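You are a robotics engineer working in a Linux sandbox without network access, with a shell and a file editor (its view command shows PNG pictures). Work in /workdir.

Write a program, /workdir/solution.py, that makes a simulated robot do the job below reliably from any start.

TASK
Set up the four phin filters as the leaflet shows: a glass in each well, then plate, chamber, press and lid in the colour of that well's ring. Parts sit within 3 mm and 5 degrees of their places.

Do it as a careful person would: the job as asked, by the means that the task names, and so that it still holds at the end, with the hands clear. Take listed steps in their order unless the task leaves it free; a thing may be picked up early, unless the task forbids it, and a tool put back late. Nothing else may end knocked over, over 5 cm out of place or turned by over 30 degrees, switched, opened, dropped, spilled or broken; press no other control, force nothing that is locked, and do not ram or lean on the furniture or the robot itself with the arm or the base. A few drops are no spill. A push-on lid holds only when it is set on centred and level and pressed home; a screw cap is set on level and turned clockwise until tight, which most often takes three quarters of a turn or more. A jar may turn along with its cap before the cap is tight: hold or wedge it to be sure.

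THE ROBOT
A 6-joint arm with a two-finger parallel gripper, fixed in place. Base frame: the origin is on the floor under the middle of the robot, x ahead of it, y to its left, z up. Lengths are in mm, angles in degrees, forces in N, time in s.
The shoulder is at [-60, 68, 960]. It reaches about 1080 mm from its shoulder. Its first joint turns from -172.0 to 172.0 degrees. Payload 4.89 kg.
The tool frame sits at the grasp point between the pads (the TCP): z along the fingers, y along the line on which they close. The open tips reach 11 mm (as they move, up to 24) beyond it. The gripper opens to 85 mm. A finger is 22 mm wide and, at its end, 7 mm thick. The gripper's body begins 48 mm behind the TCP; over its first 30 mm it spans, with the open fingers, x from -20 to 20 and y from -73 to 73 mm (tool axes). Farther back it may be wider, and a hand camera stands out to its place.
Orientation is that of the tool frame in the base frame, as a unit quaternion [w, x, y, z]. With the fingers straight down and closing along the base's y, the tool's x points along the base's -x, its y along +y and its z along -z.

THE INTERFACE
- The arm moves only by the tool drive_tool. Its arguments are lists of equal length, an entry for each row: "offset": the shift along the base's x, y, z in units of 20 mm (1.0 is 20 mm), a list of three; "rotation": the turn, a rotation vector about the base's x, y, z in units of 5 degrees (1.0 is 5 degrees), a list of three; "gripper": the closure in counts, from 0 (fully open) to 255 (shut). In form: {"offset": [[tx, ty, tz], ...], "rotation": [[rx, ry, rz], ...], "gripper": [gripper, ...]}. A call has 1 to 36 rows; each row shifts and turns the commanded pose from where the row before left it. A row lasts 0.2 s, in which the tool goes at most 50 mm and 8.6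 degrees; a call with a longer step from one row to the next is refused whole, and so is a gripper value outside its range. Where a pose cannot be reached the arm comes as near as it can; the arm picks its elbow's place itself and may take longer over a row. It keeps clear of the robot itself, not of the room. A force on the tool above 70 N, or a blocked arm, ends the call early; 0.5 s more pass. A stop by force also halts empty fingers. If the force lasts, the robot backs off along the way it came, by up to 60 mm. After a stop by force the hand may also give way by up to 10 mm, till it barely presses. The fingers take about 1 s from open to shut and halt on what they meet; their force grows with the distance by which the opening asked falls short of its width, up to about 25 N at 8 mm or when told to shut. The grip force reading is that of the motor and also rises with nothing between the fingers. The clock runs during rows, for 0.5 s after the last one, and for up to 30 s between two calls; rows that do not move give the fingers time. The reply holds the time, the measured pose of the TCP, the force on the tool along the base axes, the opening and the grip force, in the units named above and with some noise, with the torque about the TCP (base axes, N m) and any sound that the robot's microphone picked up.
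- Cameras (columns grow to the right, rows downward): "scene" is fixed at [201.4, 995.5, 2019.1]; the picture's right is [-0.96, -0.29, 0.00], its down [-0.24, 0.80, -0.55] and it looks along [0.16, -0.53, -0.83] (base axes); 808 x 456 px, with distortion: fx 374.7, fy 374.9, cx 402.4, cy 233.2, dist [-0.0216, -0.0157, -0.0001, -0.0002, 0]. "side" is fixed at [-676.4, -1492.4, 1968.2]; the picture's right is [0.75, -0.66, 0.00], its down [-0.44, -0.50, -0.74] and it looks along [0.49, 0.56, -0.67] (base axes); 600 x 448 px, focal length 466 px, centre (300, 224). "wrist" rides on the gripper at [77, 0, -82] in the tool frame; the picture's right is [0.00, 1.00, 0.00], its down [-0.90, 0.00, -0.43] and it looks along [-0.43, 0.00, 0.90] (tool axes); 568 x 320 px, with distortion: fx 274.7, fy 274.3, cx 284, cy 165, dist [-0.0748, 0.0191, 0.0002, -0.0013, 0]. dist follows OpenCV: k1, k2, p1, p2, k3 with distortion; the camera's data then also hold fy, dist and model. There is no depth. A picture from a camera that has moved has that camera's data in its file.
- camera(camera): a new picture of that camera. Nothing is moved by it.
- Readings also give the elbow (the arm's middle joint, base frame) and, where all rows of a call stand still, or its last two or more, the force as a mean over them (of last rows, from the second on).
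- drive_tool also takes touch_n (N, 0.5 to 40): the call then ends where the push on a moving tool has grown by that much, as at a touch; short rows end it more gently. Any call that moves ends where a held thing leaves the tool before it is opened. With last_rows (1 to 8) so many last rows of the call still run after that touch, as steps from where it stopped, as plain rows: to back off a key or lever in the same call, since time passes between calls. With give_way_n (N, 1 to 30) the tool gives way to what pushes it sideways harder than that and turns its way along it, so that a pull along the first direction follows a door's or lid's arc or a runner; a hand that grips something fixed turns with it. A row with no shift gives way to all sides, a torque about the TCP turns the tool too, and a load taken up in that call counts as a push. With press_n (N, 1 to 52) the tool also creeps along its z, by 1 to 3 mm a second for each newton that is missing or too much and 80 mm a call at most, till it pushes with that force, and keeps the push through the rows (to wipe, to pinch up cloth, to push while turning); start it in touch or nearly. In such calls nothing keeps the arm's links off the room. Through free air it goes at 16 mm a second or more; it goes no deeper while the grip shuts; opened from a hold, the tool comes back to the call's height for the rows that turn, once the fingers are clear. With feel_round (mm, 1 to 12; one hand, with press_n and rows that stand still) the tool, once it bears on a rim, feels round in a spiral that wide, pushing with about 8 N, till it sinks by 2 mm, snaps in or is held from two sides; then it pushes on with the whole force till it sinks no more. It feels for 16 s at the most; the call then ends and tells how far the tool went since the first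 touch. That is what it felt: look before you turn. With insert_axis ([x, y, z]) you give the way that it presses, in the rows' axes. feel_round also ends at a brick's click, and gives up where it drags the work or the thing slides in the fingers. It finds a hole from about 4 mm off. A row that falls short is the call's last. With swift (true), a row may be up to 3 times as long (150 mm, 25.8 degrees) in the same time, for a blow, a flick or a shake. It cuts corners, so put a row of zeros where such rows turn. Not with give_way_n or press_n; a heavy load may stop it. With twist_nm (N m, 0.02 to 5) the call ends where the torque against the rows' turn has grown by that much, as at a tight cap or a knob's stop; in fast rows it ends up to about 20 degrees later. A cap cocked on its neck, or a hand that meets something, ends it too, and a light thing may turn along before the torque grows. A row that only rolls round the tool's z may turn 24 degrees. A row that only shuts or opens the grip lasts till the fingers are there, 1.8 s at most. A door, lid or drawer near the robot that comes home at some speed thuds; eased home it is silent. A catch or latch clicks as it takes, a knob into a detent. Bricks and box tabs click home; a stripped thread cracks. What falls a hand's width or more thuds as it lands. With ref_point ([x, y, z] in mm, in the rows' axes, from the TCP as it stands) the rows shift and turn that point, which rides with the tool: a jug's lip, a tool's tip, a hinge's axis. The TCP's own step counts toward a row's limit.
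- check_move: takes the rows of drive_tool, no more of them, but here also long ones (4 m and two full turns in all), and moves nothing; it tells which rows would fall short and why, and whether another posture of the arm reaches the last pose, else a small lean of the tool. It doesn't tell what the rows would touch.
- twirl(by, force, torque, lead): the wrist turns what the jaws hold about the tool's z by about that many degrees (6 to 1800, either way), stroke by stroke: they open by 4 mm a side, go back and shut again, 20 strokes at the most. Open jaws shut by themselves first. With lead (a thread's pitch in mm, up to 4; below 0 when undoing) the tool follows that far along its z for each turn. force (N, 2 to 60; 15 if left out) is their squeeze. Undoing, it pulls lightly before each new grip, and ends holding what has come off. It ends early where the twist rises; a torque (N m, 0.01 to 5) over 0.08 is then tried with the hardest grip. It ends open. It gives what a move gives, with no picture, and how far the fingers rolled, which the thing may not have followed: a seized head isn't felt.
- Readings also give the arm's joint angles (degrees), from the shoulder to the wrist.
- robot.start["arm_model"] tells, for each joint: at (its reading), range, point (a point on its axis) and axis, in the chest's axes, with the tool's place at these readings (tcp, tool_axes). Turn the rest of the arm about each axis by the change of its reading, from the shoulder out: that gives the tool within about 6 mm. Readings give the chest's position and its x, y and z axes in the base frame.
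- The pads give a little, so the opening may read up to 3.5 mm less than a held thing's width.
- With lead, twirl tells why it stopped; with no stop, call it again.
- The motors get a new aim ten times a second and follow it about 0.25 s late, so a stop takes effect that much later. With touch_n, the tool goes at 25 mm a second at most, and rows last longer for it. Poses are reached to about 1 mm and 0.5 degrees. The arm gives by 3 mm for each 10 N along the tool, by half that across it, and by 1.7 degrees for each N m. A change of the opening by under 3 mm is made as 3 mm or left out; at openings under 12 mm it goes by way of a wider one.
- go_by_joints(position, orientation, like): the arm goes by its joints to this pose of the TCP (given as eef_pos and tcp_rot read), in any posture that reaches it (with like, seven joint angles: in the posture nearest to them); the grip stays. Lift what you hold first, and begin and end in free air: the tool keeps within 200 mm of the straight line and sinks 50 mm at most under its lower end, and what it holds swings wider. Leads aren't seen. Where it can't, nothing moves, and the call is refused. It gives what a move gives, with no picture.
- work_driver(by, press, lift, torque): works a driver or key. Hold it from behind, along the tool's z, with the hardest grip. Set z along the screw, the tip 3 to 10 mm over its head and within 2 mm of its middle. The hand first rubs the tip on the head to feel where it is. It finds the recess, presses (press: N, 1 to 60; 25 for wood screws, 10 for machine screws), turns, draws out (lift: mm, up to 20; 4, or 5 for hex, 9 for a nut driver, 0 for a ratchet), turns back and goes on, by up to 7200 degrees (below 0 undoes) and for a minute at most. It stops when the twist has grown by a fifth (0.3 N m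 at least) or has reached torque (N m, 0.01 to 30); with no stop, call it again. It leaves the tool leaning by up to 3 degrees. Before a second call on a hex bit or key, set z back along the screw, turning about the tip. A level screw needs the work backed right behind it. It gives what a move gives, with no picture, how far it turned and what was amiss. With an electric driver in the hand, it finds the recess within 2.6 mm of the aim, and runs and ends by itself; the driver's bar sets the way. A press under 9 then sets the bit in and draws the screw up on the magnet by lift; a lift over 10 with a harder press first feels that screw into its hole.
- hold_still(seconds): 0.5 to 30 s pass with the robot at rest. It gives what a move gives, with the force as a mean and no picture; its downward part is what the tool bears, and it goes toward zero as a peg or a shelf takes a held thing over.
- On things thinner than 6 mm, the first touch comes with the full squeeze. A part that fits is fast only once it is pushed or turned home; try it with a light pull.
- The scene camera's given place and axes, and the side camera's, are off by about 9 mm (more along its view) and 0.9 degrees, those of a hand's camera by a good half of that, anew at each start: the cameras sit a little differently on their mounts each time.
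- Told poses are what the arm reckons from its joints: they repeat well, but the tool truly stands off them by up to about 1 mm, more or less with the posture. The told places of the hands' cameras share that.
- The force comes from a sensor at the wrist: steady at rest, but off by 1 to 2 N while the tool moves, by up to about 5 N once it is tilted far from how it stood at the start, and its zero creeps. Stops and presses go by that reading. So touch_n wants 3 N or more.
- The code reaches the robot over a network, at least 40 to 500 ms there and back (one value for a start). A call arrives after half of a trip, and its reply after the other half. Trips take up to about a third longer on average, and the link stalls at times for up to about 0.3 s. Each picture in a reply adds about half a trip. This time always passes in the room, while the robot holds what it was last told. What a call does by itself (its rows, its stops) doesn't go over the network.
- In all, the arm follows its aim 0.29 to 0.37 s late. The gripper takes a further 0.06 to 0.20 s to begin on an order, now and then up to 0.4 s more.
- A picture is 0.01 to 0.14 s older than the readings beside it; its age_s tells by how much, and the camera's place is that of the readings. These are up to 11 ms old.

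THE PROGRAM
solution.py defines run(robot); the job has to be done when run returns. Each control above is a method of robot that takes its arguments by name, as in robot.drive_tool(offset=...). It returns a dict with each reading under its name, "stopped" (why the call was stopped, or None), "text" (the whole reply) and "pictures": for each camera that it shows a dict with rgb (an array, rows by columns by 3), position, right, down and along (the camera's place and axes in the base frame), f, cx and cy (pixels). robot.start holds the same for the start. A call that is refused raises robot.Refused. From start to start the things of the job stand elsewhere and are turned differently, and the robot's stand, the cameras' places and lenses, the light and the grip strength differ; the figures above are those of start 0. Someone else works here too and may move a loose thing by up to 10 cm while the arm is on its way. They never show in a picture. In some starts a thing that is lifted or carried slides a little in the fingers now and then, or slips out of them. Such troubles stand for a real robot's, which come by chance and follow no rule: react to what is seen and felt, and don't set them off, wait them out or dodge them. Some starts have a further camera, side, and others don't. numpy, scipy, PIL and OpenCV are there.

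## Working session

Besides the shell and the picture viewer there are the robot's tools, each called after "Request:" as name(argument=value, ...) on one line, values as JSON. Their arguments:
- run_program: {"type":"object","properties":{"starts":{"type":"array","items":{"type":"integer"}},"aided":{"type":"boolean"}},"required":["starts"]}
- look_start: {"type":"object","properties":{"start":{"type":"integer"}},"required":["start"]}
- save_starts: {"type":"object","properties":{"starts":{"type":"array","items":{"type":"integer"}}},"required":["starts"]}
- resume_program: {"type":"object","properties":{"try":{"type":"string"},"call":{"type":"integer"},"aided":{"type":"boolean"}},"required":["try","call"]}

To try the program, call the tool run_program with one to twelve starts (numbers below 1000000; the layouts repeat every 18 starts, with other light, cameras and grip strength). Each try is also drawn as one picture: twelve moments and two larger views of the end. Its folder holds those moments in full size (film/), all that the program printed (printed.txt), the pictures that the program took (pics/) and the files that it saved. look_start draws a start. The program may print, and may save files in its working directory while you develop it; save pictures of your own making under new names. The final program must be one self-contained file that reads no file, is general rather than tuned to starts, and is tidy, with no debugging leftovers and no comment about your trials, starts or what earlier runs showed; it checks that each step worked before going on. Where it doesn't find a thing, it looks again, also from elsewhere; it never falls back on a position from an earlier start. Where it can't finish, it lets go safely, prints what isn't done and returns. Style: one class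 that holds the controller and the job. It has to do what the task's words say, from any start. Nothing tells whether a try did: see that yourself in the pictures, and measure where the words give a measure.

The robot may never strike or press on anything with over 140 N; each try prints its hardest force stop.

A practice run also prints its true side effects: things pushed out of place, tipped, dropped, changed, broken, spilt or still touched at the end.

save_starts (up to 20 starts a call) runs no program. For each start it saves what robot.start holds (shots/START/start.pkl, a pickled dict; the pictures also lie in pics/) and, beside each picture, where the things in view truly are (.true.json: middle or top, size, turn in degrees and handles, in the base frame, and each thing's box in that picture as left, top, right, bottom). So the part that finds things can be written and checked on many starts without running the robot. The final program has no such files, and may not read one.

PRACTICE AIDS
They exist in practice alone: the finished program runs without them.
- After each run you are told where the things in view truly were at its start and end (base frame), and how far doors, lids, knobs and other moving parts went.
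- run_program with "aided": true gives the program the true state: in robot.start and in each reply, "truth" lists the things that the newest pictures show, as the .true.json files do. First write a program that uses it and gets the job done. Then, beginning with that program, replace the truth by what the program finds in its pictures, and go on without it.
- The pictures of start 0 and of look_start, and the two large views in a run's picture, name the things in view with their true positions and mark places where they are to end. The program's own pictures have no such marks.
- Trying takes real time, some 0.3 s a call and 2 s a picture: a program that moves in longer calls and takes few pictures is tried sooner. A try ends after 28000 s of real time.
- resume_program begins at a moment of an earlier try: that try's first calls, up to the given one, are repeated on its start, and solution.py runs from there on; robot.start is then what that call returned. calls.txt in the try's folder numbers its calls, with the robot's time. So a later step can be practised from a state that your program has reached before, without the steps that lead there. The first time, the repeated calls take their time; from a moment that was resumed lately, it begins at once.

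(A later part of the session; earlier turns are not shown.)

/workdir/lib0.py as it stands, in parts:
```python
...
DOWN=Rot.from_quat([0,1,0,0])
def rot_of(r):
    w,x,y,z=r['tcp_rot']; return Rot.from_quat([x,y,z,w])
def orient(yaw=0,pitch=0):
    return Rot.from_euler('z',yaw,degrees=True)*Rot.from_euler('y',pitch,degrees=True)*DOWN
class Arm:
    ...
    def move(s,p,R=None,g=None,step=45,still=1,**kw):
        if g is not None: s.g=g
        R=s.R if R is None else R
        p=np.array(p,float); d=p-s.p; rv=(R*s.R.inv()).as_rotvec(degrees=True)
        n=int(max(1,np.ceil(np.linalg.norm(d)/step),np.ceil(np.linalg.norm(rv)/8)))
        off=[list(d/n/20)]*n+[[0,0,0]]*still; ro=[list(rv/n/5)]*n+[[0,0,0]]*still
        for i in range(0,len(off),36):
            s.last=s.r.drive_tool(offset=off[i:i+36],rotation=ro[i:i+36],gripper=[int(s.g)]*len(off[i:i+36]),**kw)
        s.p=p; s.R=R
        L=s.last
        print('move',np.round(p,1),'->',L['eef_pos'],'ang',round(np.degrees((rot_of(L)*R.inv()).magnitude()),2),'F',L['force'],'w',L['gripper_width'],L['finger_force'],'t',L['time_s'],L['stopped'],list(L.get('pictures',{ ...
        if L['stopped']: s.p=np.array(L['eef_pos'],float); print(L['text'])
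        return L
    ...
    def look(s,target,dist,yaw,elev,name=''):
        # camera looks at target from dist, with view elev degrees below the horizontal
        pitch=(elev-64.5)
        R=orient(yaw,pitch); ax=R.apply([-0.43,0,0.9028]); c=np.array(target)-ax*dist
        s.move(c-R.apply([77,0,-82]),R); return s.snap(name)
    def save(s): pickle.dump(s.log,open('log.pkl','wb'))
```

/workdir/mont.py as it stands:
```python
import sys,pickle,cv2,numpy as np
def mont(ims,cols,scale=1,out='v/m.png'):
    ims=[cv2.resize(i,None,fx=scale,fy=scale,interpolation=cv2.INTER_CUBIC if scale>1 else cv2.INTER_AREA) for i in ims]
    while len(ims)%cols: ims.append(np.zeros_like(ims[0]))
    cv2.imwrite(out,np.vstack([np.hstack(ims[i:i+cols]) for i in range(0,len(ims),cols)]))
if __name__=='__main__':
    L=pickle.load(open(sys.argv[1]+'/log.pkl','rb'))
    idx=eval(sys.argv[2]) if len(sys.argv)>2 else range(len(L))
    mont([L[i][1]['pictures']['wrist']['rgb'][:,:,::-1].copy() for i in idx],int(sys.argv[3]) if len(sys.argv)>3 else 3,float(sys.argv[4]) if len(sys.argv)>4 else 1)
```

View /workdir/v/m.png

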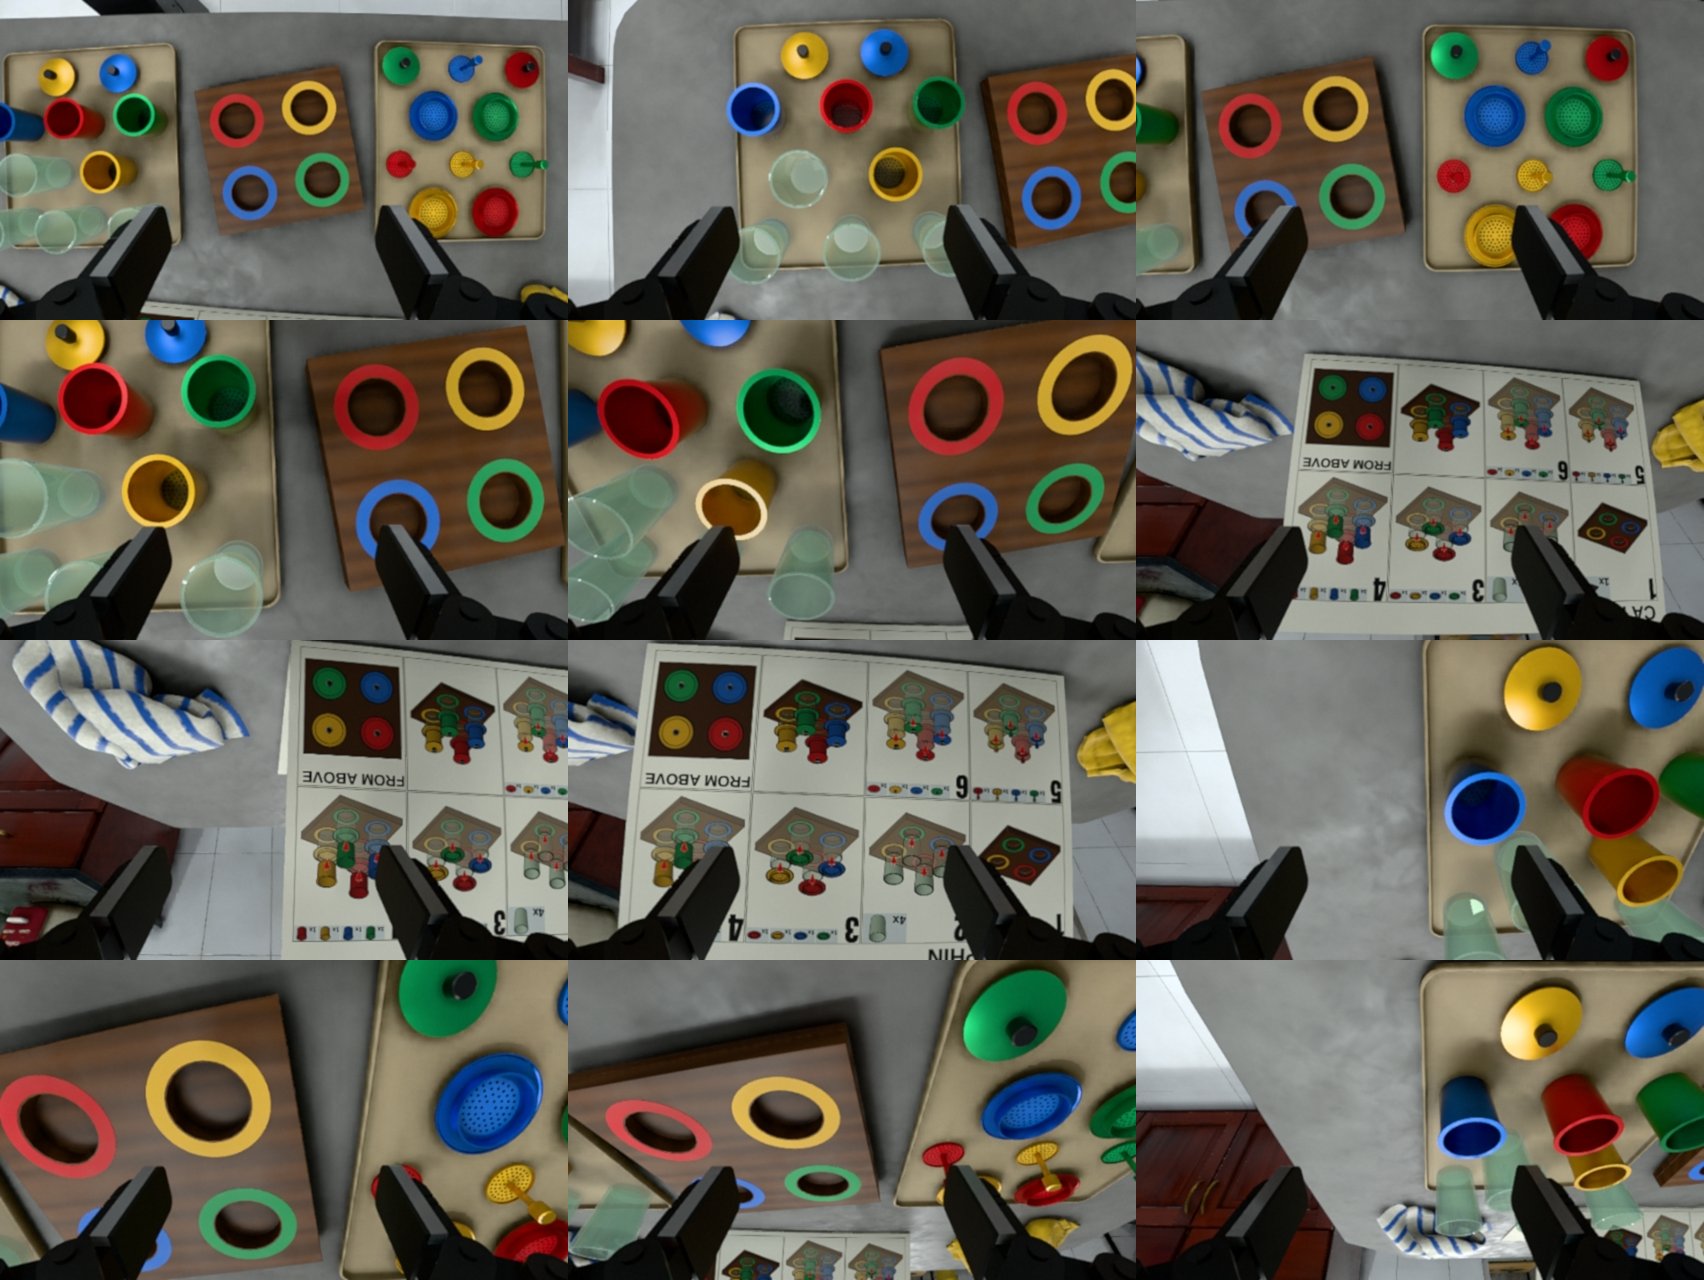

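```bash
cd /workdir; cat > truth.py <<'E'
import json,pickle,numpy as np
def things(s):
    T={}
    for c in ['scene','wrist','side']:
        try: j=json.load(open(f'/workdir/shots/{s}/pics/000_{c}.true.json'))
        except: continue
        for t in j['things']: T[(t['name'],tuple(t['centre']))]=t
    return list(T.values())
if __name__=='__main__':
  for s in range(18):
    T=things(s); D={t['name']:np.array(t['centre'][:2]) for t in T}
    out=[]
    if all(k in D for k in ['red phin plate','gold phin plate','gold phin press','blue phin plate']):
        u=D['red phin plate']-D['gold phin plate']
        D['green plate']=D['blue phin plate']+u; D['green press']=D['gold phin press']+u
    r={k:int(np.hypot(v[0]-60,v[1])) for k,v in D.items()}
    print(s,len(T),sorted(r.items(),key=lambda x:-x[1])[:5],min(r.values()),'carrier',D['phin carrier'],r['phin carrier'], set(t['foot_top_z'][0] for t in T), set(t['tilt'] for t in T))
    v=D['red phin plate']-D['gold phin plate']; v/=np.linalg.norm(v); u=np.array([v[1],-v[0]])
    print('     ',{t['name'].replace(' phin',''):tuple(int(round(x)) for x in ((np.array(t['centre'][:2])-D['gold phin plate'])@np.c_[u,v])) for t in T if 'p' in t['name'].split()[-1][0] or t['name']=='red phin lid'})
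E
python3 truth.py
```

```text
0 16 [('green press', 1014), ('red phin plate', 1007), ('red phin lid', 951), ('green plate', 936), ('gold phin press', 927)] 382 carrier [516. 514.] 687 {730.0, 734.0} {0}
      {'red plate': (0, 100), 'red press': (-73, -50), 'red lid': (-221, 147), 'gold plate': (0, 0), 'gold press': (-73, 50), 'blue plate': (-146, 0), 'blue press': (-220, 49)}
1 16 [('green press', 932), ('red phin plate', 931), ('red phin lid', 864), ('gold phin plate', 853), ('green plate', 853)] 334 carrier [588. 418.] 673 {730.0, 734.0} {0}
      {'red plate': (0, 100), 'red press': (-73, -50), 'red lid': (-221, 148), 'gold plate': (0, 0), 'gold press': (-73, 50), 'blue plate': (-146, 0), 'blue press': (-221, 50)}
2 16 [('red phin plate', 885), ('green press', 885), ('red phin lid', 815), ('gold phin plate', 808), ('green plate', 805)] 320 carrier [524. 370.] 593 {730.0, 734.0} {0}
      {'red plate': (0, 100), 'red press': (-74, -49), 'red lid': (-221, 149), 'gold plate': (0, 0), 'gold press': (-73, 51), 'blue plate': (-146, 1), 'blue press': (-221, 51)}
3 16 [('green press', 981), ('red phin plate', 970), ('red phin lid', 925), ('green plate', 905), ('gold phin press', 891)] 359 carrier [531. 466.] 662 {730.0, 734.0} {0}
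      {'red plate': (0, 100), 'red press': (-72, -50), 'red lid': (-221, 148), 'gold plate': (0, 0), 'gold press': (-73, 50), 'blue plate': (-146, 0), 'blue press': (-221, 49)}
4 16 [('green press', 959), ('red phin plate', 955), ('red phin lid', 895), ('green plate', 880), ('gold phin plate', 874)] 394 carrier [583. 429.] 676 {730.0, 734.0} {0}
      {'red plate': (0, 99), 'red press': (-73, -51), 'red lid': (-222, 147), 'gold plate': (0, 0), 'gold press': (-73, 49), 'blue plate': (-146, -1), 'blue press': (-222, 49)}
5 16 [('green press', 919), ('red phin plate', 916), ('red phin lid', 853), ('green plate', 840), ('gold phin plate', 837)] 388 carrier [559. 362.] 616 {730.0, 734.0} {0}
      {'red plate': (0, 100), 'red press': (-72, -50), 'red lid': (-221, 146), 'gold plate': (0, 0), 'gold press': (-72, 50), 'blue plate': (-146, -1), 'blue press': (-220, 49)}
6 16 [('green press', 982), ('red phin plate', 962), ('gold phin press', 899), ('gold phin plate', 886), ('red phin lid', 884)] 383 carrier [623. 410.] 696 {730.0, 734.0} {0}
      {'red plate': (0, 100), 'red press': (-73, -50), 'red lid': (-221, 148), 'gold plate': (0, 0), 'gold press': (-74, 78), 'blue plate': (-146, 0), 'blue press': (-221, 50)}
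7 16 [('red phin plate', 962), ('green press', 959), ('gold phin plate', 886), ('red phin lid', 884), ('gold phin press', 878)] 398 carrier [598. 432.] 689 {730.0, 734.0} {0}
      {'red plate': (0, 100), 'red press': (-73, -50), 'red lid': (-221, 148), 'gold plate': (0, 0), 'gold press': (-73, 50), 'blue plate': (-146, 0), 'blue press': (-221, 50)}
8 16 [('green press', 1014), ('red phin plate', 1002), ('red phin lid', 960), ('green plate', 939), ('gold phin press', 924)] 380 carrier [540. 510.] 700 {730.0, 734.0} {0}
      {'red plate': (0, 100), 'red press': (-73, -50), 'red lid': (-221, 148), 'gold plate': (0, 0), 'gold press': (-73, 50), 'blue plate': (-145, -1), 'blue press': (-221, 50)}
9 16 [('green press', 999), ('red phin plate', 991), ('red phin lid', 942), ('green plate', 923), ('gold phin press', 911)] 398 carrier [577. 461.] 692 {730.0, 734.0} {0}
      {'red plate': (0, 100), 'red press': (-73, -50), 'red lid': (-222, 147), 'gold plate': (0, 0), 'gold press': (-73, 49), 'blue plate': (-146, -1), 'blue press': (-221, 49)}
10 16 [('red phin plate', 924), ('green press', 922), ('gold phin plate', 848), ('red phin lid', 847), ('gold phin press', 840)] 328 carrier [507. 421.] 614 {730.0, 734.0} {0}
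      {'red plate': (0, 100), 'red press': (-73, -50), 'red lid': (-222, 148), 'gold plate': (0, 0), 'gold press': (-73, 50), 'blue plate': (-146, 0), 'blue press': (-221, 49)}
11 16 [('red phin plate', 990), ('green press', 980), ('gold phin plate', 919), ('gold phin press', 904), ('green plate', 896)] 425 carrier [650. 399.] 712 {730.0, 734.0} {0}
      {'red plate': (0, 100), 'red press': (-73, -49), 'red lid': (-221, 148), 'gold plate': (0, 0), 'gold press': (-73, 51), 'blue plate': (-146, 0), 'blue press': (-221, 51)}
12 16 [('red phin plate', 994), ('green press', 985), ('gold phin plate', 923), ('gold phin press', 908), ('green plate', 902)] 442 carrier [603. 419.] 685 {730.0, 734.0} {0}
      {'red plate': (0, 100), 'red press': (-74, -50), 'red lid': (-222, 148), 'gold plate': (0, 0), 'gold press': (-74, 50), 'blue plate': (-146, 0), 'blue press': (-222, 50)}
13 16 [('red phin plate', 982), ('green press', 970), ('gold phin plate', 915), ('gold phin press', 895), ('green plate', 885)] 485 carrier [686. 366.] 725 {730.0, 734.0} {0}
      {'red plate': (0, 100), 'red press': (-73, -50), 'red lid': (-221, 148), 'gold plate': (0, 0), 'gold press': (-73, 50), 'blue plate': (-146, 0), 'blue press': (-221, 50)}
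14 16 [('green press', 1004), ('red phin plate', 1000), ('red phin lid', 939), ('green plate', 926), ('gold phin plate', 920)] 406 carrier [589. 464.] 703 {730.0, 734.0} {0}
      {'red plate': (0, 99), 'red press': (-73, -51), 'red lid': (-222, 147), 'gold plate': (0, 0), 'gold press': (-74, 49), 'blue plate': (-146, 0), 'blue press': (-221, 49)}
15 16 [('red phin plate', 1001), ('green press', 1001), ('red phin lid', 930), ('gold phin plate', 923), ('green plate', 921)] 405 carrier [618. 476.] 733 {730.0, 734.0} {0}
      {'red plate': (0, 100), 'red press': (-73, -50), 'red lid': (-221, 148), 'gold plate': (0, 0), 'gold press': (-73, 50), 'blue plate': (-146, 0), 'blue press': (-221, 50)}
16 16 [('red phin plate', 951), ('green press', 945), ('gold phin plate', 878), ('gold phin press', 866), ('red phin lid', 865)] 380 carrier [632. 406.] 701 {730.0, 734.0} {0}
      {'red plate': (0, 100), 'red press': (-73, -49), 'red lid': (-221, 148), 'gold plate': (0, 0), 'gold press': (-73, 50), 'blue plate': (-146, 0), 'blue press': (-221, 50)}
17 16 [('red phin plate', 992), ('green press', 987), ('gold phin plate', 918), ('red phin lid', 907), ('gold phin press', 907)] 424 carrier [689. 434.] 764 {730.0, 734.0} {0}
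      {'red plate': (0, 100), 'red press': (-73, -50), 'red lid': (-221, 148), 'gold plate': (0, 0), 'gold press': (-73, 50), 'blue plate': (-146, 0), 'blue press': (-221, 50)}
```

```bash
cd /workdir; cat > kin.py <<'E'
import numpy as np
from lib0 import *
def ik(p,R):
    M=R.as_matrix(); z=M[:,2]; W=np.array(p,float)-242.1*z-[60,0,960]
    r=np.hypot(W[0],W[1]); q1=np.arctan2(W[1],W[0])-np.arcsin(134/r)
    n=np.array([-np.sin(q1),np.cos(q1),0]); e=np.array([np.cos(q1),np.sin(q1),0])
    a=np.cross(z,n); a/=np.linalg.norm(a)
    w=W-100*a; D=np.hypot(w@e,w[2])
    b=np.cross(a,z)
    q6=np.degrees(np.arctan2(M[:,0]@b,-M[:,0]@a))
    return np.degrees(q1),D,q6,np.degrees(np.arccos(-n@z))
if __name__=='__main__':
    print(ik([206.7,532.3,1036.1],DOWN))
    print(ik([549.2, 646.3, 972.6],Rot.from_quat([0.002, 0.976, 0.001,-0.218])))
    for p in [(610,844,745),(537,895,770),(389,893,755),(700,500,900),(760,480,1000)]:
        az=np.degrees(np.arctan2(p[1],p[0]-60))
        for t in [0,10,15,20,25,30]:
            print(p,t,[ (np.round(ik(p,orient(az+d,-t))[1:3]).tolist(), np.round(ik(p,orient(az+d+180,t))[1:3]).tolist()) for d in (-20,0,10)])
E
python3 kin.py; python3 -c "
import cv2,numpy as np
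print(cv2.imread('runs/002_start0/film/06_26s.png').shape, cv2.imread('runs/002_start0/film.png').shape)"
```

```text
(np.float64(60.546629721045385), np.float64(539.4736313406606), np.float64(60.546629721045385), np.float64(90.0))
(np.float64(38.67243130853322), np.float64(816.3935459403478), np.float64(36.1407170061694), np.float64(105.54990304015801))
(610, 844, 745) 0 [([899.0, 12.0], [899.0, -168.0]), ([899.0, -8.0], [899.0, 172.0]), ([899.0, -18.0], [899.0, 162.0])]
(610, 844, 745) 10 [([860.0, 13.0], [860.0, -167.0]), ([858.0, -8.0], [858.0, 172.0]), ([858.0, -18.0], [858.0, 162.0])]
(610, 844, 745) 15 [([843.0, 13.0], [843.0, -167.0]), ([839.0, -8.0], [839.0, 172.0]), ([839.0, -18.0], [839.0, 162.0])]
(610, 844, 745) 20 [([826.0, 13.0], [826.0, -167.0]), ([821.0, -8.0], [821.0, 172.0]), ([822.0, -18.0], [822.0, 162.0])]
(610, 844, 745) 25 [([812.0, 13.0], [812.0, -167.0]), ([805.0, -8.0], [805.0, 172.0]), ([806.0, -18.0], [806.0, 162.0])]
(610, 844, 745) 30 [([799.0, 12.0], [799.0, -168.0]), ([791.0, -8.0], [791.0, 172.0]), ([792.0, -18.0], [792.0, 162.0])]
(537, 895, 770) 0 [([907.0, 12.0], [907.0, -168.0]), ([907.0, -8.0], [907.0, 172.0]), ([907.0, -18.0], [907.0, 162.0])]
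(537, 895, 770) 10 [([868.0, 13.0], [868.0, -167.0]), ([865.0, -8.0], [865.0, 172.0]), ([865.0, -18.0], [865.0, 162.0])]
(537, 895, 770) 15 [([850.0, 13.0], [850.0, -167.0]), ([846.0, -8.0], [846.0, 172.0]), ([846.0, -18.0], [846.0, 162.0])]
(537, 895, 770) 20 [([833.0, 13.0], [833.0, -167.0]), ([828.0, -8.0], [828.0, 172.0]), ([829.0, -18.0], [829.0, 162.0])]
(537, 895, 770) 25 [([818.0, 13.0], [818.0, -167.0]), ([811.0, -8.0], [811.0, 172.0]), ([812.0, -18.0], [812.0, 162.0])]
(537, 895, 770) 30 [([805.0, 12.0], [805.0, -168.0]), ([797.0, -7.0], [797.0, 173.0]), ([798.0, -17.0], [798.0, 163.0])]
(389, 893, 755) 0 [([843.0, 12.0], [843.0, -168.0]), ([843.0, -8.0], [843.0, 172.0]), ([843.0, -18.0], [843.0, 162.0])]
(389, 893, 755) 10 [([804.0, 12.0], [804.0, -168.0]), ([801.0, -8.0], [801.0, 172.0]), ([802.0, -19.0], [802.0, 161.0])]
(389, 893, 755) 15 [([786.0, 12.0], [786.0, -168.0]), ([782.0, -8.0], [782.0, 172.0]), ([783.0, -19.0], [783.0, 161.0])]
(389, 893, 755) 20 [([770.0, 12.0], [770.0, -168.0]), ([764.0, -8.0], [764.0, 172.0]), ([765.0, -19.0], [765.0, 161.0])]
(389, 893, 755) 25 [([755.0, 12.0], [755.0, -168.0]), ([748.0, -8.0], [748.0, 172.0]), ([749.0, -18.0], [749.0, 162.0])]
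(389, 893, 755) 30 [([742.0, 12.0], [742.0, -168.0]), ([734.0, -8.0], [734.0, 172.0]), ([735.0, -18.0], [735.0, 162.0])]
(700, 500, 900) 0 [([724.0, 11.0], [724.0, -169.0]), ([724.0, -9.0], [724.0, 171.0]), ([724.0, -19.0], [724.0, 161.0])]
(700, 500, 900) 10 [([682.0, 11.0], [682.0, -169.0]), ([679.0, -10.0], [679.0, 170.0]), ([680.0, -20.0], [680.0, 160.0])]
(700, 500, 900) 15 [([662.0, 11.0], [662.0, -169.0]), ([658.0, -10.0], [658.0, 170.0]), ([659.0, -20.0], [659.0, 160.0])]
(700, 500, 900) 20 [([642.0, 11.0], [642.0, -169.0]), ([637.0, -10.0], [637.0, 170.0]), ([638.0, -20.0], [638.0, 160.0])]
(700, 500, 900) 25 [([624.0, 11.0], [624.0, -169.0]), ([617.0, -10.0], [617.0, 170.0]), ([619.0, -20.0], [619.0, 160.0])]
(700, 500, 900) 30 [([608.0, 11.0], [608.0, -169.0]), ([599.0, -10.0], [599.0, 170.0]), ([601.0, -20.0], [601.0, 160.0])]
(760, 480, 1000) 0 [([790.0, 11.0], [790.0, -169.0]), ([790.0, -9.0], [790.0, 171.0]), ([790.0, -19.0], [790.0, 161.0])]
(760, 480, 1000) 10 [([747.0, 11.0], [747.0, -169.0]), ([744.0, -9.0], [744.0, 171.0]), ([745.0, -20.0], [745.0, 160.0])]
(760, 480, 1000) 15 [([726.0, 11.0], [726.0, -169.0]), ([722.0, -9.0], [722.0, 171.0]), ([723.0, -20.0], [723.0, 160.0])]
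(760, 480, 1000) 20 [([705.0, 11.0], [705.0, -169.0]), ([700.0, -9.0], [700.0, 171.0]), ([702.0, -20.0], [702.0, 160.0])]
(760, 480, 1000) 25 [([686.0, 11.0], [686.0, -169.0]), ([679.0, -9.0], [679.0, 171.0]), ([681.0, -20.0], [681.0, 160.0])]
(760, 480, 1000) 30 [([668.0, 11.0], [668.0, -169.0]), ([659.0, -9.0], [659.0, 171.0]), ([661.0, -19.0], [661.0, 161.0])]
(400, 640, 3) (1000, 1280, 3)
```

View /workdir/runs/002_start0/film.png

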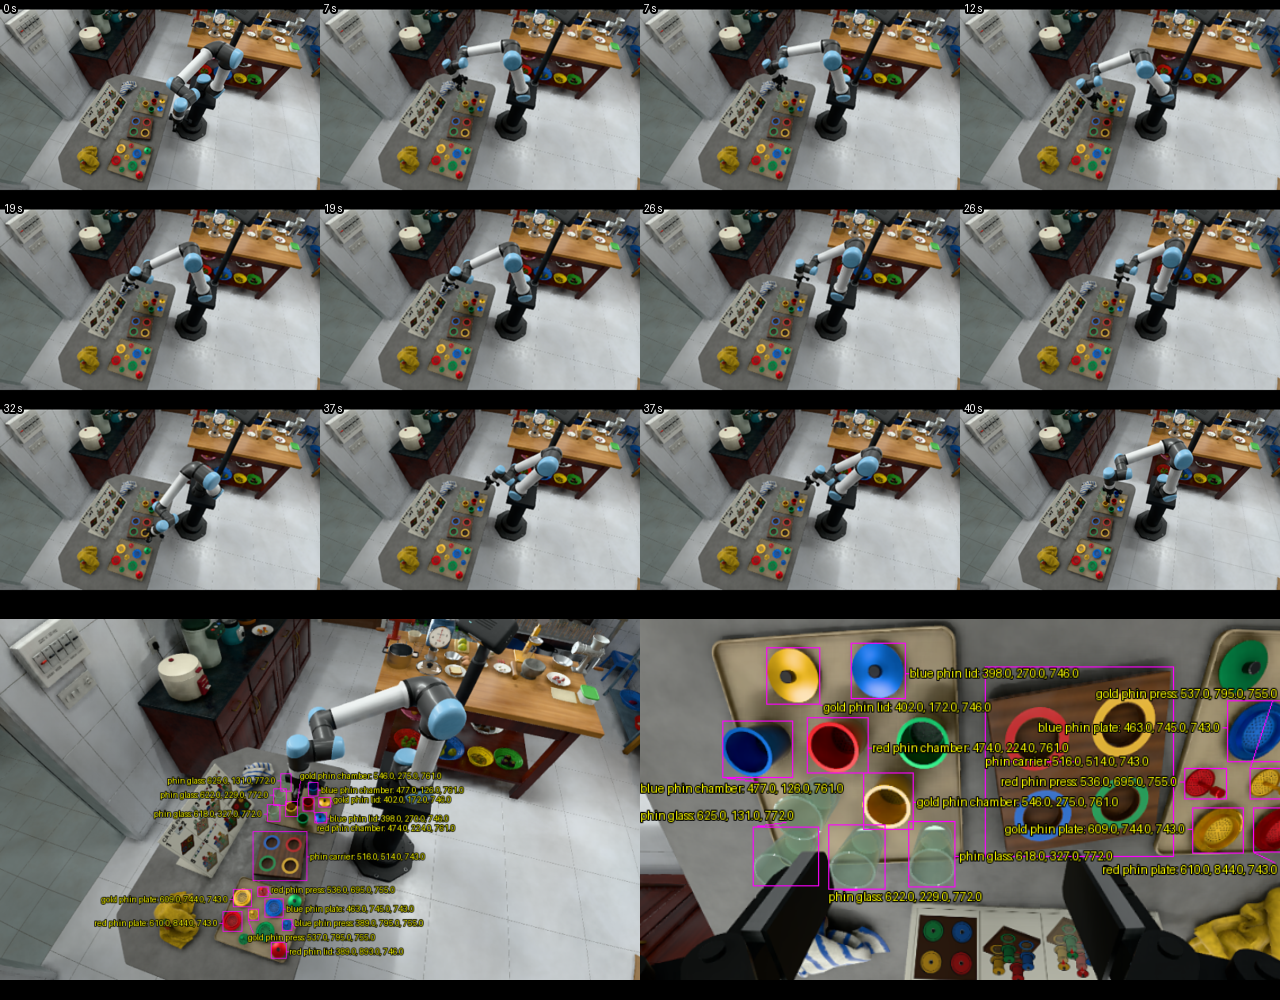

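```bash
cd /workdir; sed -i "s/if L\['stopped'\]: s.p=np.array(L\['eef_pos'\],float); print(L\['text'\])/if L['stopped'] or 'out of reach' in L['text'] or np.linalg.norm(s.p-L['eef_pos'])>5: s.p=np.array(L['eef_pos'],float); s.R=rot_of(L); print(L['text'])/" lib0.py
cat lib0.py > solution.py; cat >> solution.py <<'E'
def run(robot):
    a=Arm(robot)
    a.move([450,500,1036])
    C=[516,514,756]
    for yaw,el,d in [(0,64.5,250),(45,64.5,220),(90,64.5,260),(135,75,240),(180,90,250),(200,90,200),(90,90,250),(0,90,220),(-60,64.5,250),(-110,80,250),(-60,50,250)]:
        a.look(C,d,yaw,el,'cal')
    a.move([400,600,950],orient())
    a.look([463,745,745],160,0,64.5,'plate')
    a.look([463,745,745],170,0,40,'plate')
    a.look([463,745,745],200,0,20,'plate')
    a.look([463,745,745],200,0,3,'plate')
    a.look([389,700,745],130,0,3,'lid')
    a.look([389,795,755],130,0,0,'press')
    a.look([389,795,755],140,0,30,'press')
    a.move([400,600,950],orient())
    a.look([470,322,760],170,0,64.5,'chamber')
    a.look([470,322,760],230,10,20,'chamber')
    a.look([470,322,760],220,15,3,'chamber')
    a.move([400,400,950],orient())
    a.look([618,327,770],170,0,64.5,'glass')
    a.look([618,327,770],190,0,90,'glass')
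    a.move([550,400,950],orient(-90))
    a.look([618,327,770],220,-90,30,'glass')
    a.move([550,400,950],orient(-90))
    a.move([450,500,1036],orient())
    a.save()
E
```

```text
(no output)
```

Request:
run_program(starts=[0], aided=true)

```text
start 0: the program ran to its end; ended at 72 s after 55 calls; force stops 0; side effects: none; picture: runs/003_start0/film.png
truly, at the start (base frame, mm): phin carrier middle [516.0, 514.0, 743.0], turned 100.0 degrees; phin glass middle [618.0, 327.0, 772.0], turned -88.0 degrees; red phin plate middle [610.0, 844.0, 743.0], turned -90.0 degrees; red phin chamber middle [474.0, 224.0, 761.0], turned -88.0 degrees; red phin press middle [536.0, 695.0, 755.0], turned -90.0 degrees; red phin lid middle [389.0, 893.0, 746.0], turned -90.0 degrees; phin glass middle [622.0, 229.0, 772.0], turned -88.0 degrees; gold phin plate middle [609.0, 744.0, 743.0], turned -90.0 degrees; gold phin chamber middle [546.0, 275.0, 761.0], turned -88.0 degrees; gold phin press middle [537.0, 795.0, 755.0], turned -90.0 degrees; gold phin lid middle [402.0, 172.0, 746.0], turned -88.0 degrees; phin glass middle [625.0, 131.0, 772.0], turned -88.0 degrees; blue phin plate middle [463.0, 745.0, 743.0], turned -90.0 degrees; blue phin chamber middle [477.0, 126.0, 761.0], turned -88.0 degrees; blue phin press middle [389.0, 795.0, 755.0], turned -90.0 degrees; blue phin lid middle [398.0, 270.0, 746.0], turned -88.0 degrees
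truly, at the end (base frame, mm): phin carrier middle [516.0, 514.0, 743.0], turned 100.0 degrees; phin glass middle [618.0, 327.0, 772.0], turned -88.0 degrees; red phin plate middle [610.0, 844.0, 743.0], turned -90.0 degrees; red phin chamber middle [474.0, 224.0, 761.0], turned -88.0 degrees; red phin press middle [536.0, 695.0, 755.0], turned -90.0 degrees; red phin lid middle [389.0, 893.0, 746.0], turned -90.0 degrees; phin glass middle [622.0, 229.0, 772.0], turned -88.0 degrees; gold phin plate middle [609.0, 744.0, 743.0], turned -90.0 degrees; gold phin chamber middle [546.0, 275.0, 761.0], turned -88.0 degrees; gold phin press middle [537.0, 795.0, 755.0], turned -90.0 degrees; gold phin lid middle [402.0, 172.0, 746.0], turned -88.0 degrees; phin glass middle [625.0, 131.0, 772.0], turned -88.0 degrees; blue phin plate middle [463.0, 745.0, 743.0], turned -90.0 degrees; blue phin chamber middle [477.0, 126.0, 761.0], turned -88.0 degrees; blue phin press middle [389.0, 795.0, 755.0], turned -90.0 degrees; blue phin lid middle [398.0, 270.0, 746.0], turned -88.0 degrees
8.2, 699.2, 780.2] ang 0.17 F [0.3, 0.8, 0.3] w 85.2 0.1 t 42.5 None []
move [366.2 795.  789.3] -> [368.0, 719.2, 782.2] ang 2.65 F [0.8, 0.4, 0.7] w 85.2 0.1 t 43.6 None []
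time_s: 43.6
eef_pos: [368.0, 719.2, 782.2]
tcp_rot: [0.514, 0.0, 0.858, 0.001]
force: [0.8, 0.4, 0.7]
moment: [-0.04, 0.25, -0.06]
gripper_width: 85.2
finger_force: 0.1
joint angles: [71.8, 63.3, 0.0, 77.8, 171.5, 146.8, 55.1]
elbow: [172.3, 362.7, 1150.9]
out of reach, approached as far as the arm can: row 1 (row 1: the arm would meet the robot's body; short by 12.0 mm and 0.0 degrees)
joints allow a turn about the tool's z of: [0.0, 0.0]
chest position: [0.1, 0.2, 960.1]
chest axes: [[1.0, 0.0, 0.0], [0.0, 1.0, 0.0], [0.0, 0.0, 1.0]]
move [377.7 795.  801.1] -> [377.6, 794.0, 800.6] ang 0.3 F [0.3, 0.3, 0.3] w 85.2 0.1 t 45.6 None []
move [400. 600. 950.] -> [399.3, 599.5, 949.7] ang 0.47 F [-0.1, 0.0, -0.5] w 85.2 0.0 t 47.9 None []
move [473.9 322.  831.5] -> [473.3, 321.4, 831.3] ang 0.4 F [0.1, 0.3, 0.3] w 85.2 0.0 t 50.3 None []
move [367.9 304.  834.3] -> [367.0, 303.5, 834.7] ang 0.36 F [0.6, 0.7, 0.3] w 85.2 0.1 t 52.6 None []
move [362.9 293.3 800.2] -> [363.6, 296.1, 809.7] ang 5.13 F [0.3, 0.8, 0.7] w 85.2 0.0 t 54.2 None []
time_s: 54.2
eef_pos: [363.6, 296.1, 809.7]
tcp_rot: [0.47, -0.104, 0.874, 0.057]
force: [0.3, 0.8, 0.7]
moment: [-0.11, 0.22, -0.09]
gripper_width: 85.2
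finger_force: 0.0
joint angles: [36.9, 52.4, 0.0, 151.7, 258.5, 109.2, 13.4]
elbow: [325.2, 207.9, 1219.0]
out of reach, approached as far as the arm can: row 3 (row 3: the arm would meet the robot's body; short by 11.0 mm and 5.0 degrees)
joints allow a turn about the tool's z of: [160.0, -180.0]
chest position: [0.1, 0.2, 960.1]
chest axes: [[1.0, 0.0, 0.0], [0.0, 1.0, 0.0], [0.0, 0.0, 1.0]]
move [400. 400. 950.] -> [399.2, 399.7, 950.0] ang 0.41 F [0.3, 0.1, -0.3] w 85.2 0.0 t 56.9 None []
move [621.9 327.  841.5] -> [622.2, 326.3, 841.2] ang 0.36 F [-0.2, 0.2, 0.3] w 85.2 0.0 t 59.1 None []
move [652.3 327.  852.8] -> [652.4, 326.6, 852.6] ang 0.26 F [-0.5, 0.3, -0.8] w 85.2 0.0 t 61.0 None []
move [550. 400. 950.] -> [549.9, 399.6, 950.2] ang 0.4 F [0.4, -0.1, -0.1] w 85.2 0.1 t 64.6 None []
move [618.  407.6 856.1] -> [618.3, 407.4, 855.5] ang 0.28 F [0.2, 0.3, 0.3] w 85.2 0.0 t 66.5 None []
move [550. 400. 950.] -> [550.2, 400.1, 950.1] ang 0.47 F [0.2, 0.7, 0.1] w 85.2 0.0 t 68.7 None []
move [ 450.  500. 1036.] -> [450.7, 499.4, 1035.9] ang 0.67 F [0.3, 0.1, -0.3] w 85.2 0.1 t 72.1 None []
```

```bash
cd /workdir; grep -E '^move|out of' runs/003_start0/printed.txt | cut -c1-140 | head -24; python3 mont.py runs/003_start0 "range(11,24)" 3
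```

```text
move [ 450.  500. 1036.] -> [450.1, 499.2, 1036.3] ang 0.11 F [-0.1, 0.3, 0.2] w 85.2 0.1 t 2.2 None []
move [485.5 514.  899.7] -> [485.9, 513.9, 899.2] ang 0.0 F [0.0, 0.4, -0.1] w 85.2 0.1 t 4.0 None []
move [503.6 501.6 872.6] -> [503.8, 501.2, 872.6] ang 0.14 F [-0.2, 0.2, -0.3] w 85.2 0.0 t 6.3 None []
move [516.  479.2 908.7] -> [516.2, 478.8, 909.0] ang 0.14 F [0.5, 0.3, -0.6] w 85.2 0.1 t 8.7 None []
move [516.9 513.1 893.2] -> [517.2, 513.1, 893.2] ang 0.38 F [0.0, -0.2, 0.1] w 85.2 0.1 t 11.0 None []
move [481.7 514.  898.8] -> [481.6, 513.7, 898.7] ang 0.15 F [0.3, 0.0, -0.1] w 85.2 0.0 t 13.3 None []
move [483.8 502.3 848.8] -> [483.1, 502.3, 848.8] ang 0.41 F [0.2, 0.5, 0.0] w 85.2 0.0 t 15.1 None []
move [516.  548.3 898.8] -> [515.7, 548.3, 898.9] ang 0.18 F [0.4, 0.1, 0.0] w 85.2 0.0 t 19.0 None []
move [550.3 514.  868.8] -> [550.9, 514.2, 868.9] ang 0.22 F [-0.2, 0.3, -0.2] w 85.2 0.0 t 22.6 None []
move [500.8 540.4 899.7] -> [501.0, 539.7, 899.8] ang 0.19 F [0.3, 0.3, 0.5] w 85.2 0.0 t 25.5 None []
move [512.9 505.5 902.6] -> [513.2, 504.6, 902.5] ang 0.19 F [0.1, 0.2, 0.5] w 85.2 0.0 t 28.1 None []
move [483.2 570.7 887.5] -> [483.4, 569.0, 887.2] ang 0.26 F [0.2, 0.1, -0.3] w 85.2 0.3 t 30.8 None []
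move [400. 600. 950.] -> [400.0, 599.4, 949.6] ang 0.2 F [0.6, 0.0, -0.1] w 85.2 0.1 t 33.5 None []
move [471.2 745.  807.4] -> [471.1, 744.0, 806.5] ang 0.28 F [0.1, 0.0, 0.1] w 85.2 0.1 t 35.5 None []
move [436.9 745.  811.7] -> [437.0, 743.9, 812.2] ang 0.17 F [0.6, 0.1, 0.4] w 85.2 0.1 t 37.5 None []
move [387.5 745.  809. ] -> [387.5, 744.0, 808.8] ang 0.36 F [0.6, 0.4, 0.6] w 85.2 0.0 t 39.2 None []
move [372.1 745.  784.1] -> [372.4, 744.2, 784.0] ang 0.23 F [0.3, 0.3, 0.4] w 85.2 0.1 t 40.9 None []
move [368.  700.  780.4] -> [368.2, 699.2, 780.2] ang 0.17 F [0.3, 0.8, 0.3] w 85.2 0.1 t 42.5 None []
move [366.2 795.  789.3] -> [368.0, 719.2, 782.2] ang 2.65 F [0.8, 0.4, 0.7] w 85.2 0.1 t 43.6 None []
out of reach, approached as far as the arm can: row 1 (row 1: the arm would meet the robot's body; short by 12.0 mm and 0.0 degrees)
move [377.7 795.  801.1] -> [377.6, 794.0, 800.6] ang 0.3 F [0.3, 0.3, 0.3] w 85.2 0.1 t 45.6 None []
move [400. 600. 950.] -> [399.3, 599.5, 949.7] ang 0.47 F [-0.1, 0.0, -0.5] w 85.2 0.0 t 47.9 None []
move [473.9 322.  831.5] -> [473.3, 321.4, 831.3] ang 0.4 F [0.1, 0.3, 0.3] w 85.2 0.0 t 50.3 None []
move [367.9 304.  834.3] -> [367.0, 303.5, 834.7] ang 0.36 F [0.6, 0.7, 0.3] w 85.2 0.1 t 52.6 None []
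```

View /workdir/v/m.png

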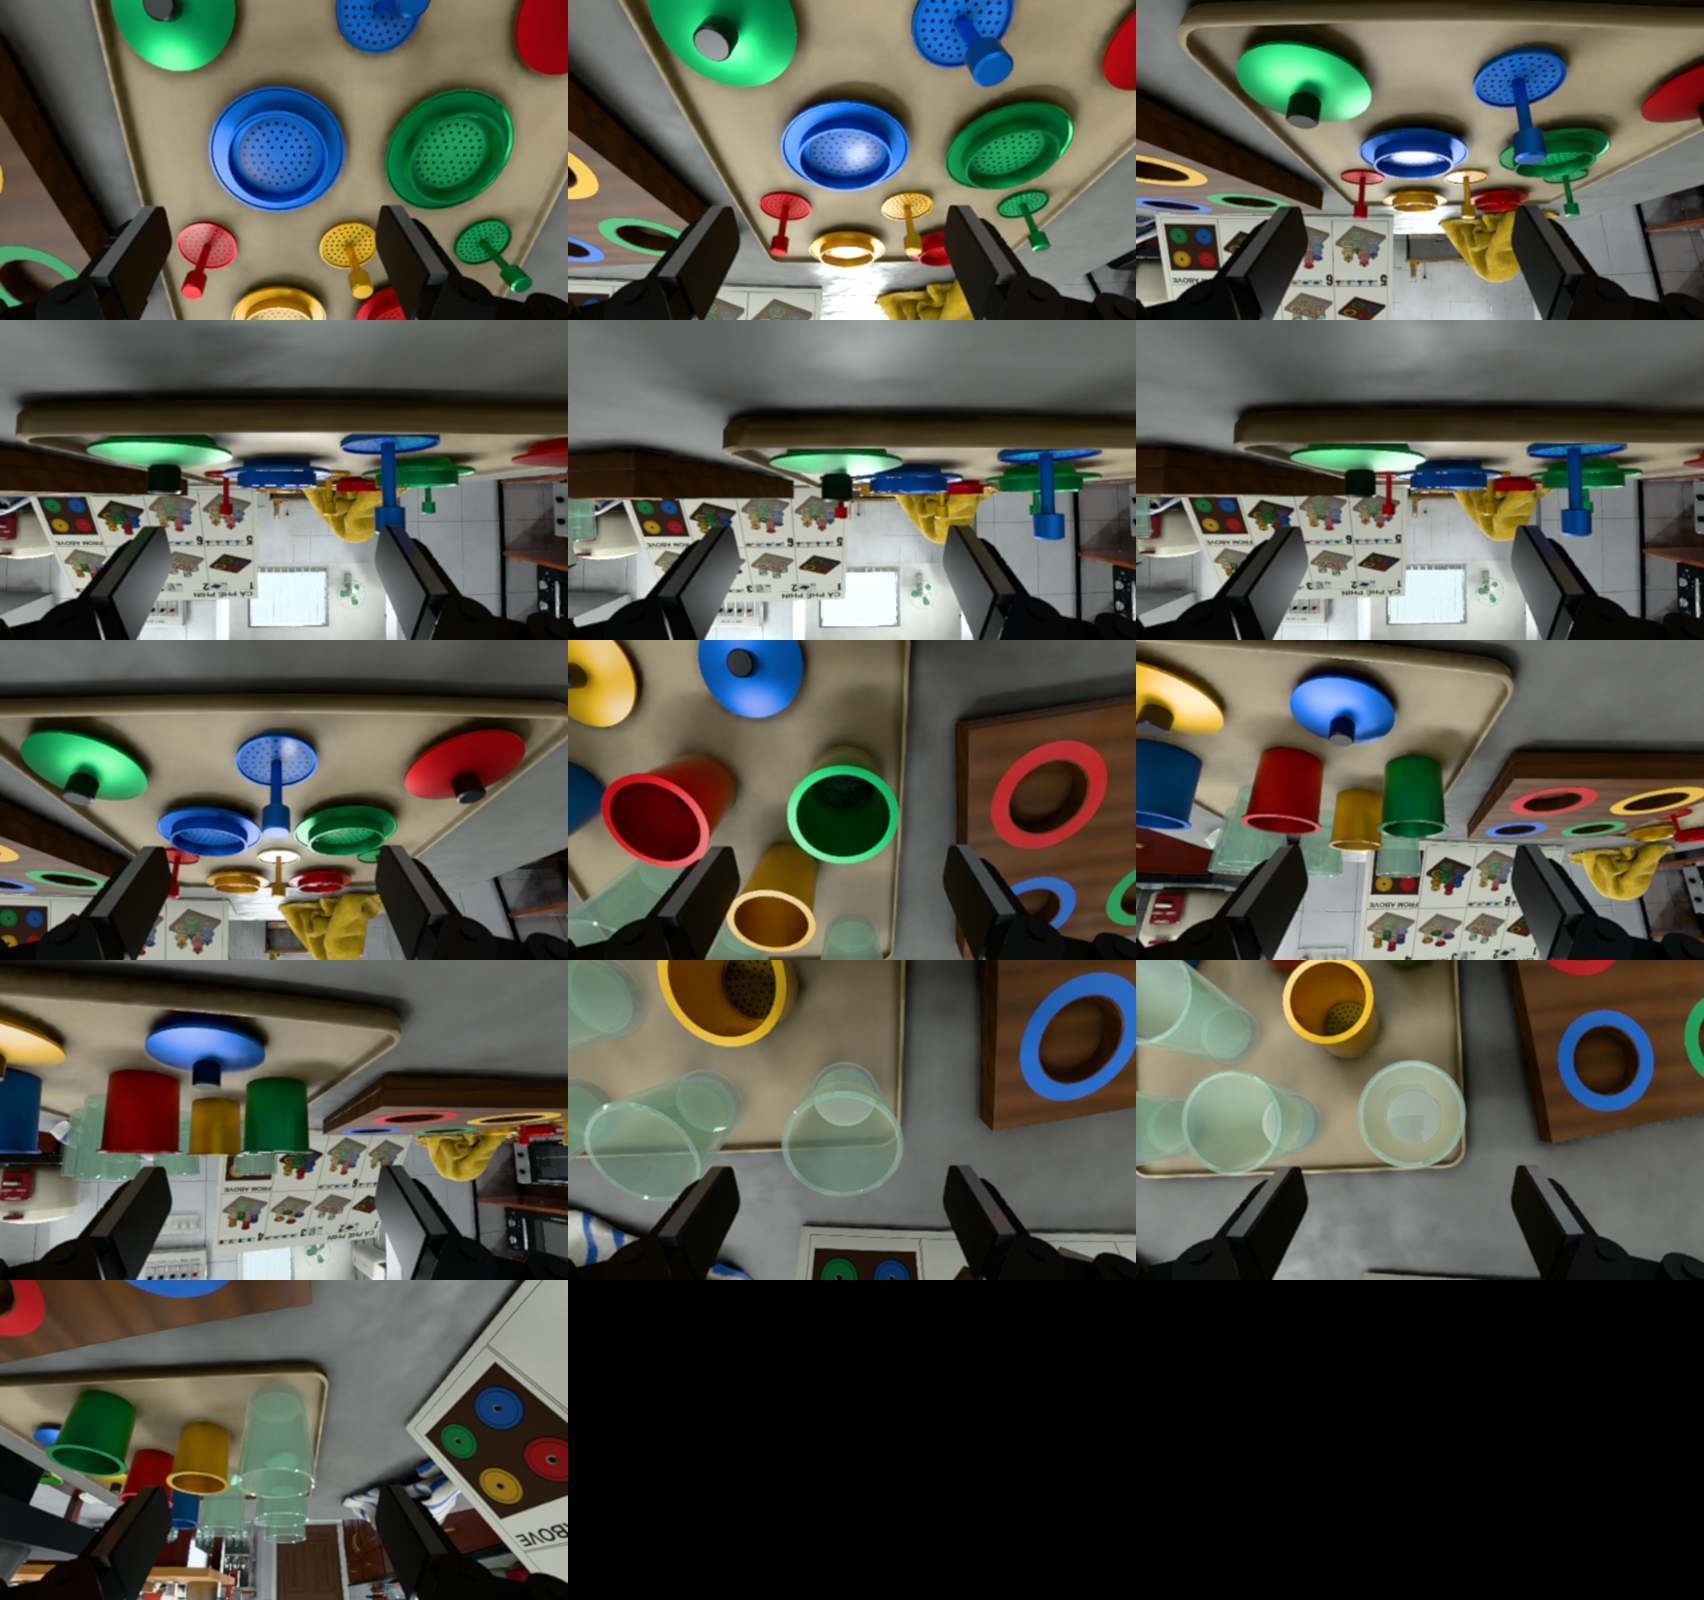

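```bash
cd /workdir; cat > cam0.py <<'E'
import numpy as np, cv2, pickle
from scipy.spatial.transform import Rotation as Rot
from scipy.ndimage import map_coordinates
from scipy.optimize import least_squares
class View:
    def __init__(s,pic,fix=np.zeros(6)):
        s.pic=pic; s.rgb=pic['rgb']; s.f=np.array([pic['f'],pic.get('fy',pic['f'])]); s.c=np.array([pic['cx'],pic['cy']])-0.5
        s.k=np.array(pic.get('dist',[0]*5),float)
        A=np.c_[pic['right'],pic['down'],pic['along']]; u,_,v=np.linalg.svd(A); s.A0=u@v; s.p0=np.array(pic['position'],float); s.set(fix)
    def set(s,fix):
        s.A=s.A0@Rot.from_rotvec(np.radians(fix[3:6])).as_matrix(); s.p=s.p0+s.A0@fix[:3]
        s.fs=1+(fix[6] if len(fix)>6 else 0); s.dk=fix[7] if len(fix)>7 else 0
        s.dc=np.array(fix[8:10]) if len(fix)>8 else 0
    def project(s,P):
        q=(np.asarray(P,float)-s.p)@s.A; x=q[...,0]/q[...,2]; y=q[...,1]/q[...,2]; r=x*x+y*y; k=s.k
        d=1+r*(k[0]+s.dk+r*(k[1]+r*k[4]))
        return np.stack([x*d+2*k[2]*x*y+k[3]*(r+2*x*x), y*d+k[2]*(r+2*y*y)+2*k[3]*x*y],-1)*s.f*s.fs+s.c+s.dc
    def ray(s,uv):
        t=(np.asarray(uv,float)-s.c-s.dc)/s.f/s.fs; x=t[...,0].copy(); y=t[...,1].copy(); k=s.k
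        for _ in range(8):
            r=x*x+y*y; d=1+r*(k[0]+s.dk+r*(k[1]+r*k[4]))
            x,y=(t[...,0]-2*k[2]*x*y-k[3]*(r+2*x*x))/d,(t[...,1]-k[2]*(r+2*y*y)-2*k[3]*x*y)/d
        return np.stack([x,y,np.ones_like(x)],-1)@s.A.T
    def onz(s,uv,z):
        d=s.ray(uv); return s.p+d*((z-s.p[2])/d[...,2])[...,None]
def circle(c,r,n=72):
    a=np.linspace(0,2*np.pi,n,endpoint=False); return np.array(c,float)+r*np.c_[np.cos(a),np.sin(a),0*a]
def edges(v,P,P2,w):
    u=v.project(P); n=v.project(P2)-u; t=np.roll(u,-1,0)-np.roll(u,1,0); nn=np.c_[t[:,1],-t[:,0]]; nn/=np.linalg.norm(nn,axis=1)[:,None]; nn*=np.sign((nn*n).sum(1))[:,None]
    s=np.arange(-w,w+.01,.25); X=u[:,None]+s[None,:,None]*nn[:,None]
    I=np.stack([map_coordinates(v.rgb[...,c].astype(float),[X[...,1],X[...,0]],order=3,mode='nearest') for c in range(3)],-1)
    G=np.linalg.norm(I[:,4:]-I[:,:-4],axis=2); k=G.argmax(1); kk=np.clip(k,2,G.shape[1]-3); i=np.arange(len(u))
    a,b,c=G[i,kk-2],G[i,kk],G[i,kk+2]; off=s[kk+2]+0.5*0.5*(a-c)/np.minimum(a-2*b+c,-1e-6)
    ok=(k==kk)&(b>15)&(X[...,0].min(1)>1)&(X[...,0].max(1)<566)&(X[...,1].min(1)>1)&(X[...,1].max(1)<318)&(I.sum(2).min(1)>45)
    return u+off[:,None]*nn,nn,ok
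E
cat > cal0.py <<'E'
from cam0 import *
L=pickle.load(open('runs/003_start0/log.pkl','rb'))
V=[View(l[1]['pictures']['wrist']) for l in L[:11]]
from lib0 import rot_of
for l,v in list(zip(L,V))[:4]:
    R=rot_of(l[1]).as_matrix(); print((v.p0-l[1]['eef_pos'])@R, np.round(v.A0[:,2]@R,4))
def wells(x):
    c,s=np.cos(np.radians(x[3])),np.sin(np.radians(x[3]))
    return [np.array([x[0]+x[4]/2*(c*a-s*b),x[1]+x[4]/2*(s*a+c*b),x[2]]) for a,b in[(1,1),(1,-1),(-1,1),(-1,-1)]]
x=np.array([516,514,756,10,104,37,25]+[0]*10,float)
for w,nf in [(9,6),(6,6),(3,6),(2,6),(2,8),(2,10)]:
    obs=[]
    for iv,v in enumerate(V):
        v.set(x[7:])
        for iw,c in enumerate(wells(x)):
            for ir in (5,6):
                if w>5 and ir==6: continue
                e,n,ok=edges(v,circle(c,x[ir]),circle(c,x[ir]+1),w); obs.append((iv,iw,ir,e,n,ok))
    def res(y,split=False):
        y=np.r_[y,np.zeros(17-len(y))]
        for v in V: v.set(y[7:])
        W=wells(y); r=[((V[iv].project(circle(W[iw],y[ir]))-e)*n).sum(1)[ok] for iv,iw,ir,e,n,ok in obs]
        return r if split else np.concatenate(r)
    o=least_squares(res,x[:7+nf],loss='cauchy',f_scale=w/8); x[:7+nf]=o.x
    print(w,np.round(x,3),np.median(abs(o.fun)),len(o.fun))
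    if w==2 and nf==6: np.save('fix0.npy',x[7:13])
r=res(x,True)
for iv in range(11): print(iv,np.round(np.median(abs(np.concatenate([a for a,b in zip(r,obs) if b[0]==iv]))),3))
from mont import mont
ims=[]
for v in V:
    im=v.rgb[...,::-1].copy()
    for c in wells(x):
        for ir in (5,6):
            for u in v.project(circle(c,x[ir],36)): cv2.circle(im,(int(round(u[0])),int(round(u[1]))),0,(255,255,255))
    ims.append(im)
mont(ims[:9],3)
E
python3 cal0.py
```

```text
Traceback (most recent call last):
  File "/workdir/cal0.py", line 6, in <module>
    R=rot_of(l[1]).as_matrix(); print((v.p0-l[1]['eef_pos'])@R, np.round(v.A0[:,2]@R,4))
      ~~~~~~^^^^^^
  File "/workdir/lib0.py", line 5, in rot_of
    w,x,y,z=r['tcp_rot']; return Rot.from_quat([x,y,z,w])
            ~^^^^^^^^^^^
KeyError: 'tcp_rot'
```

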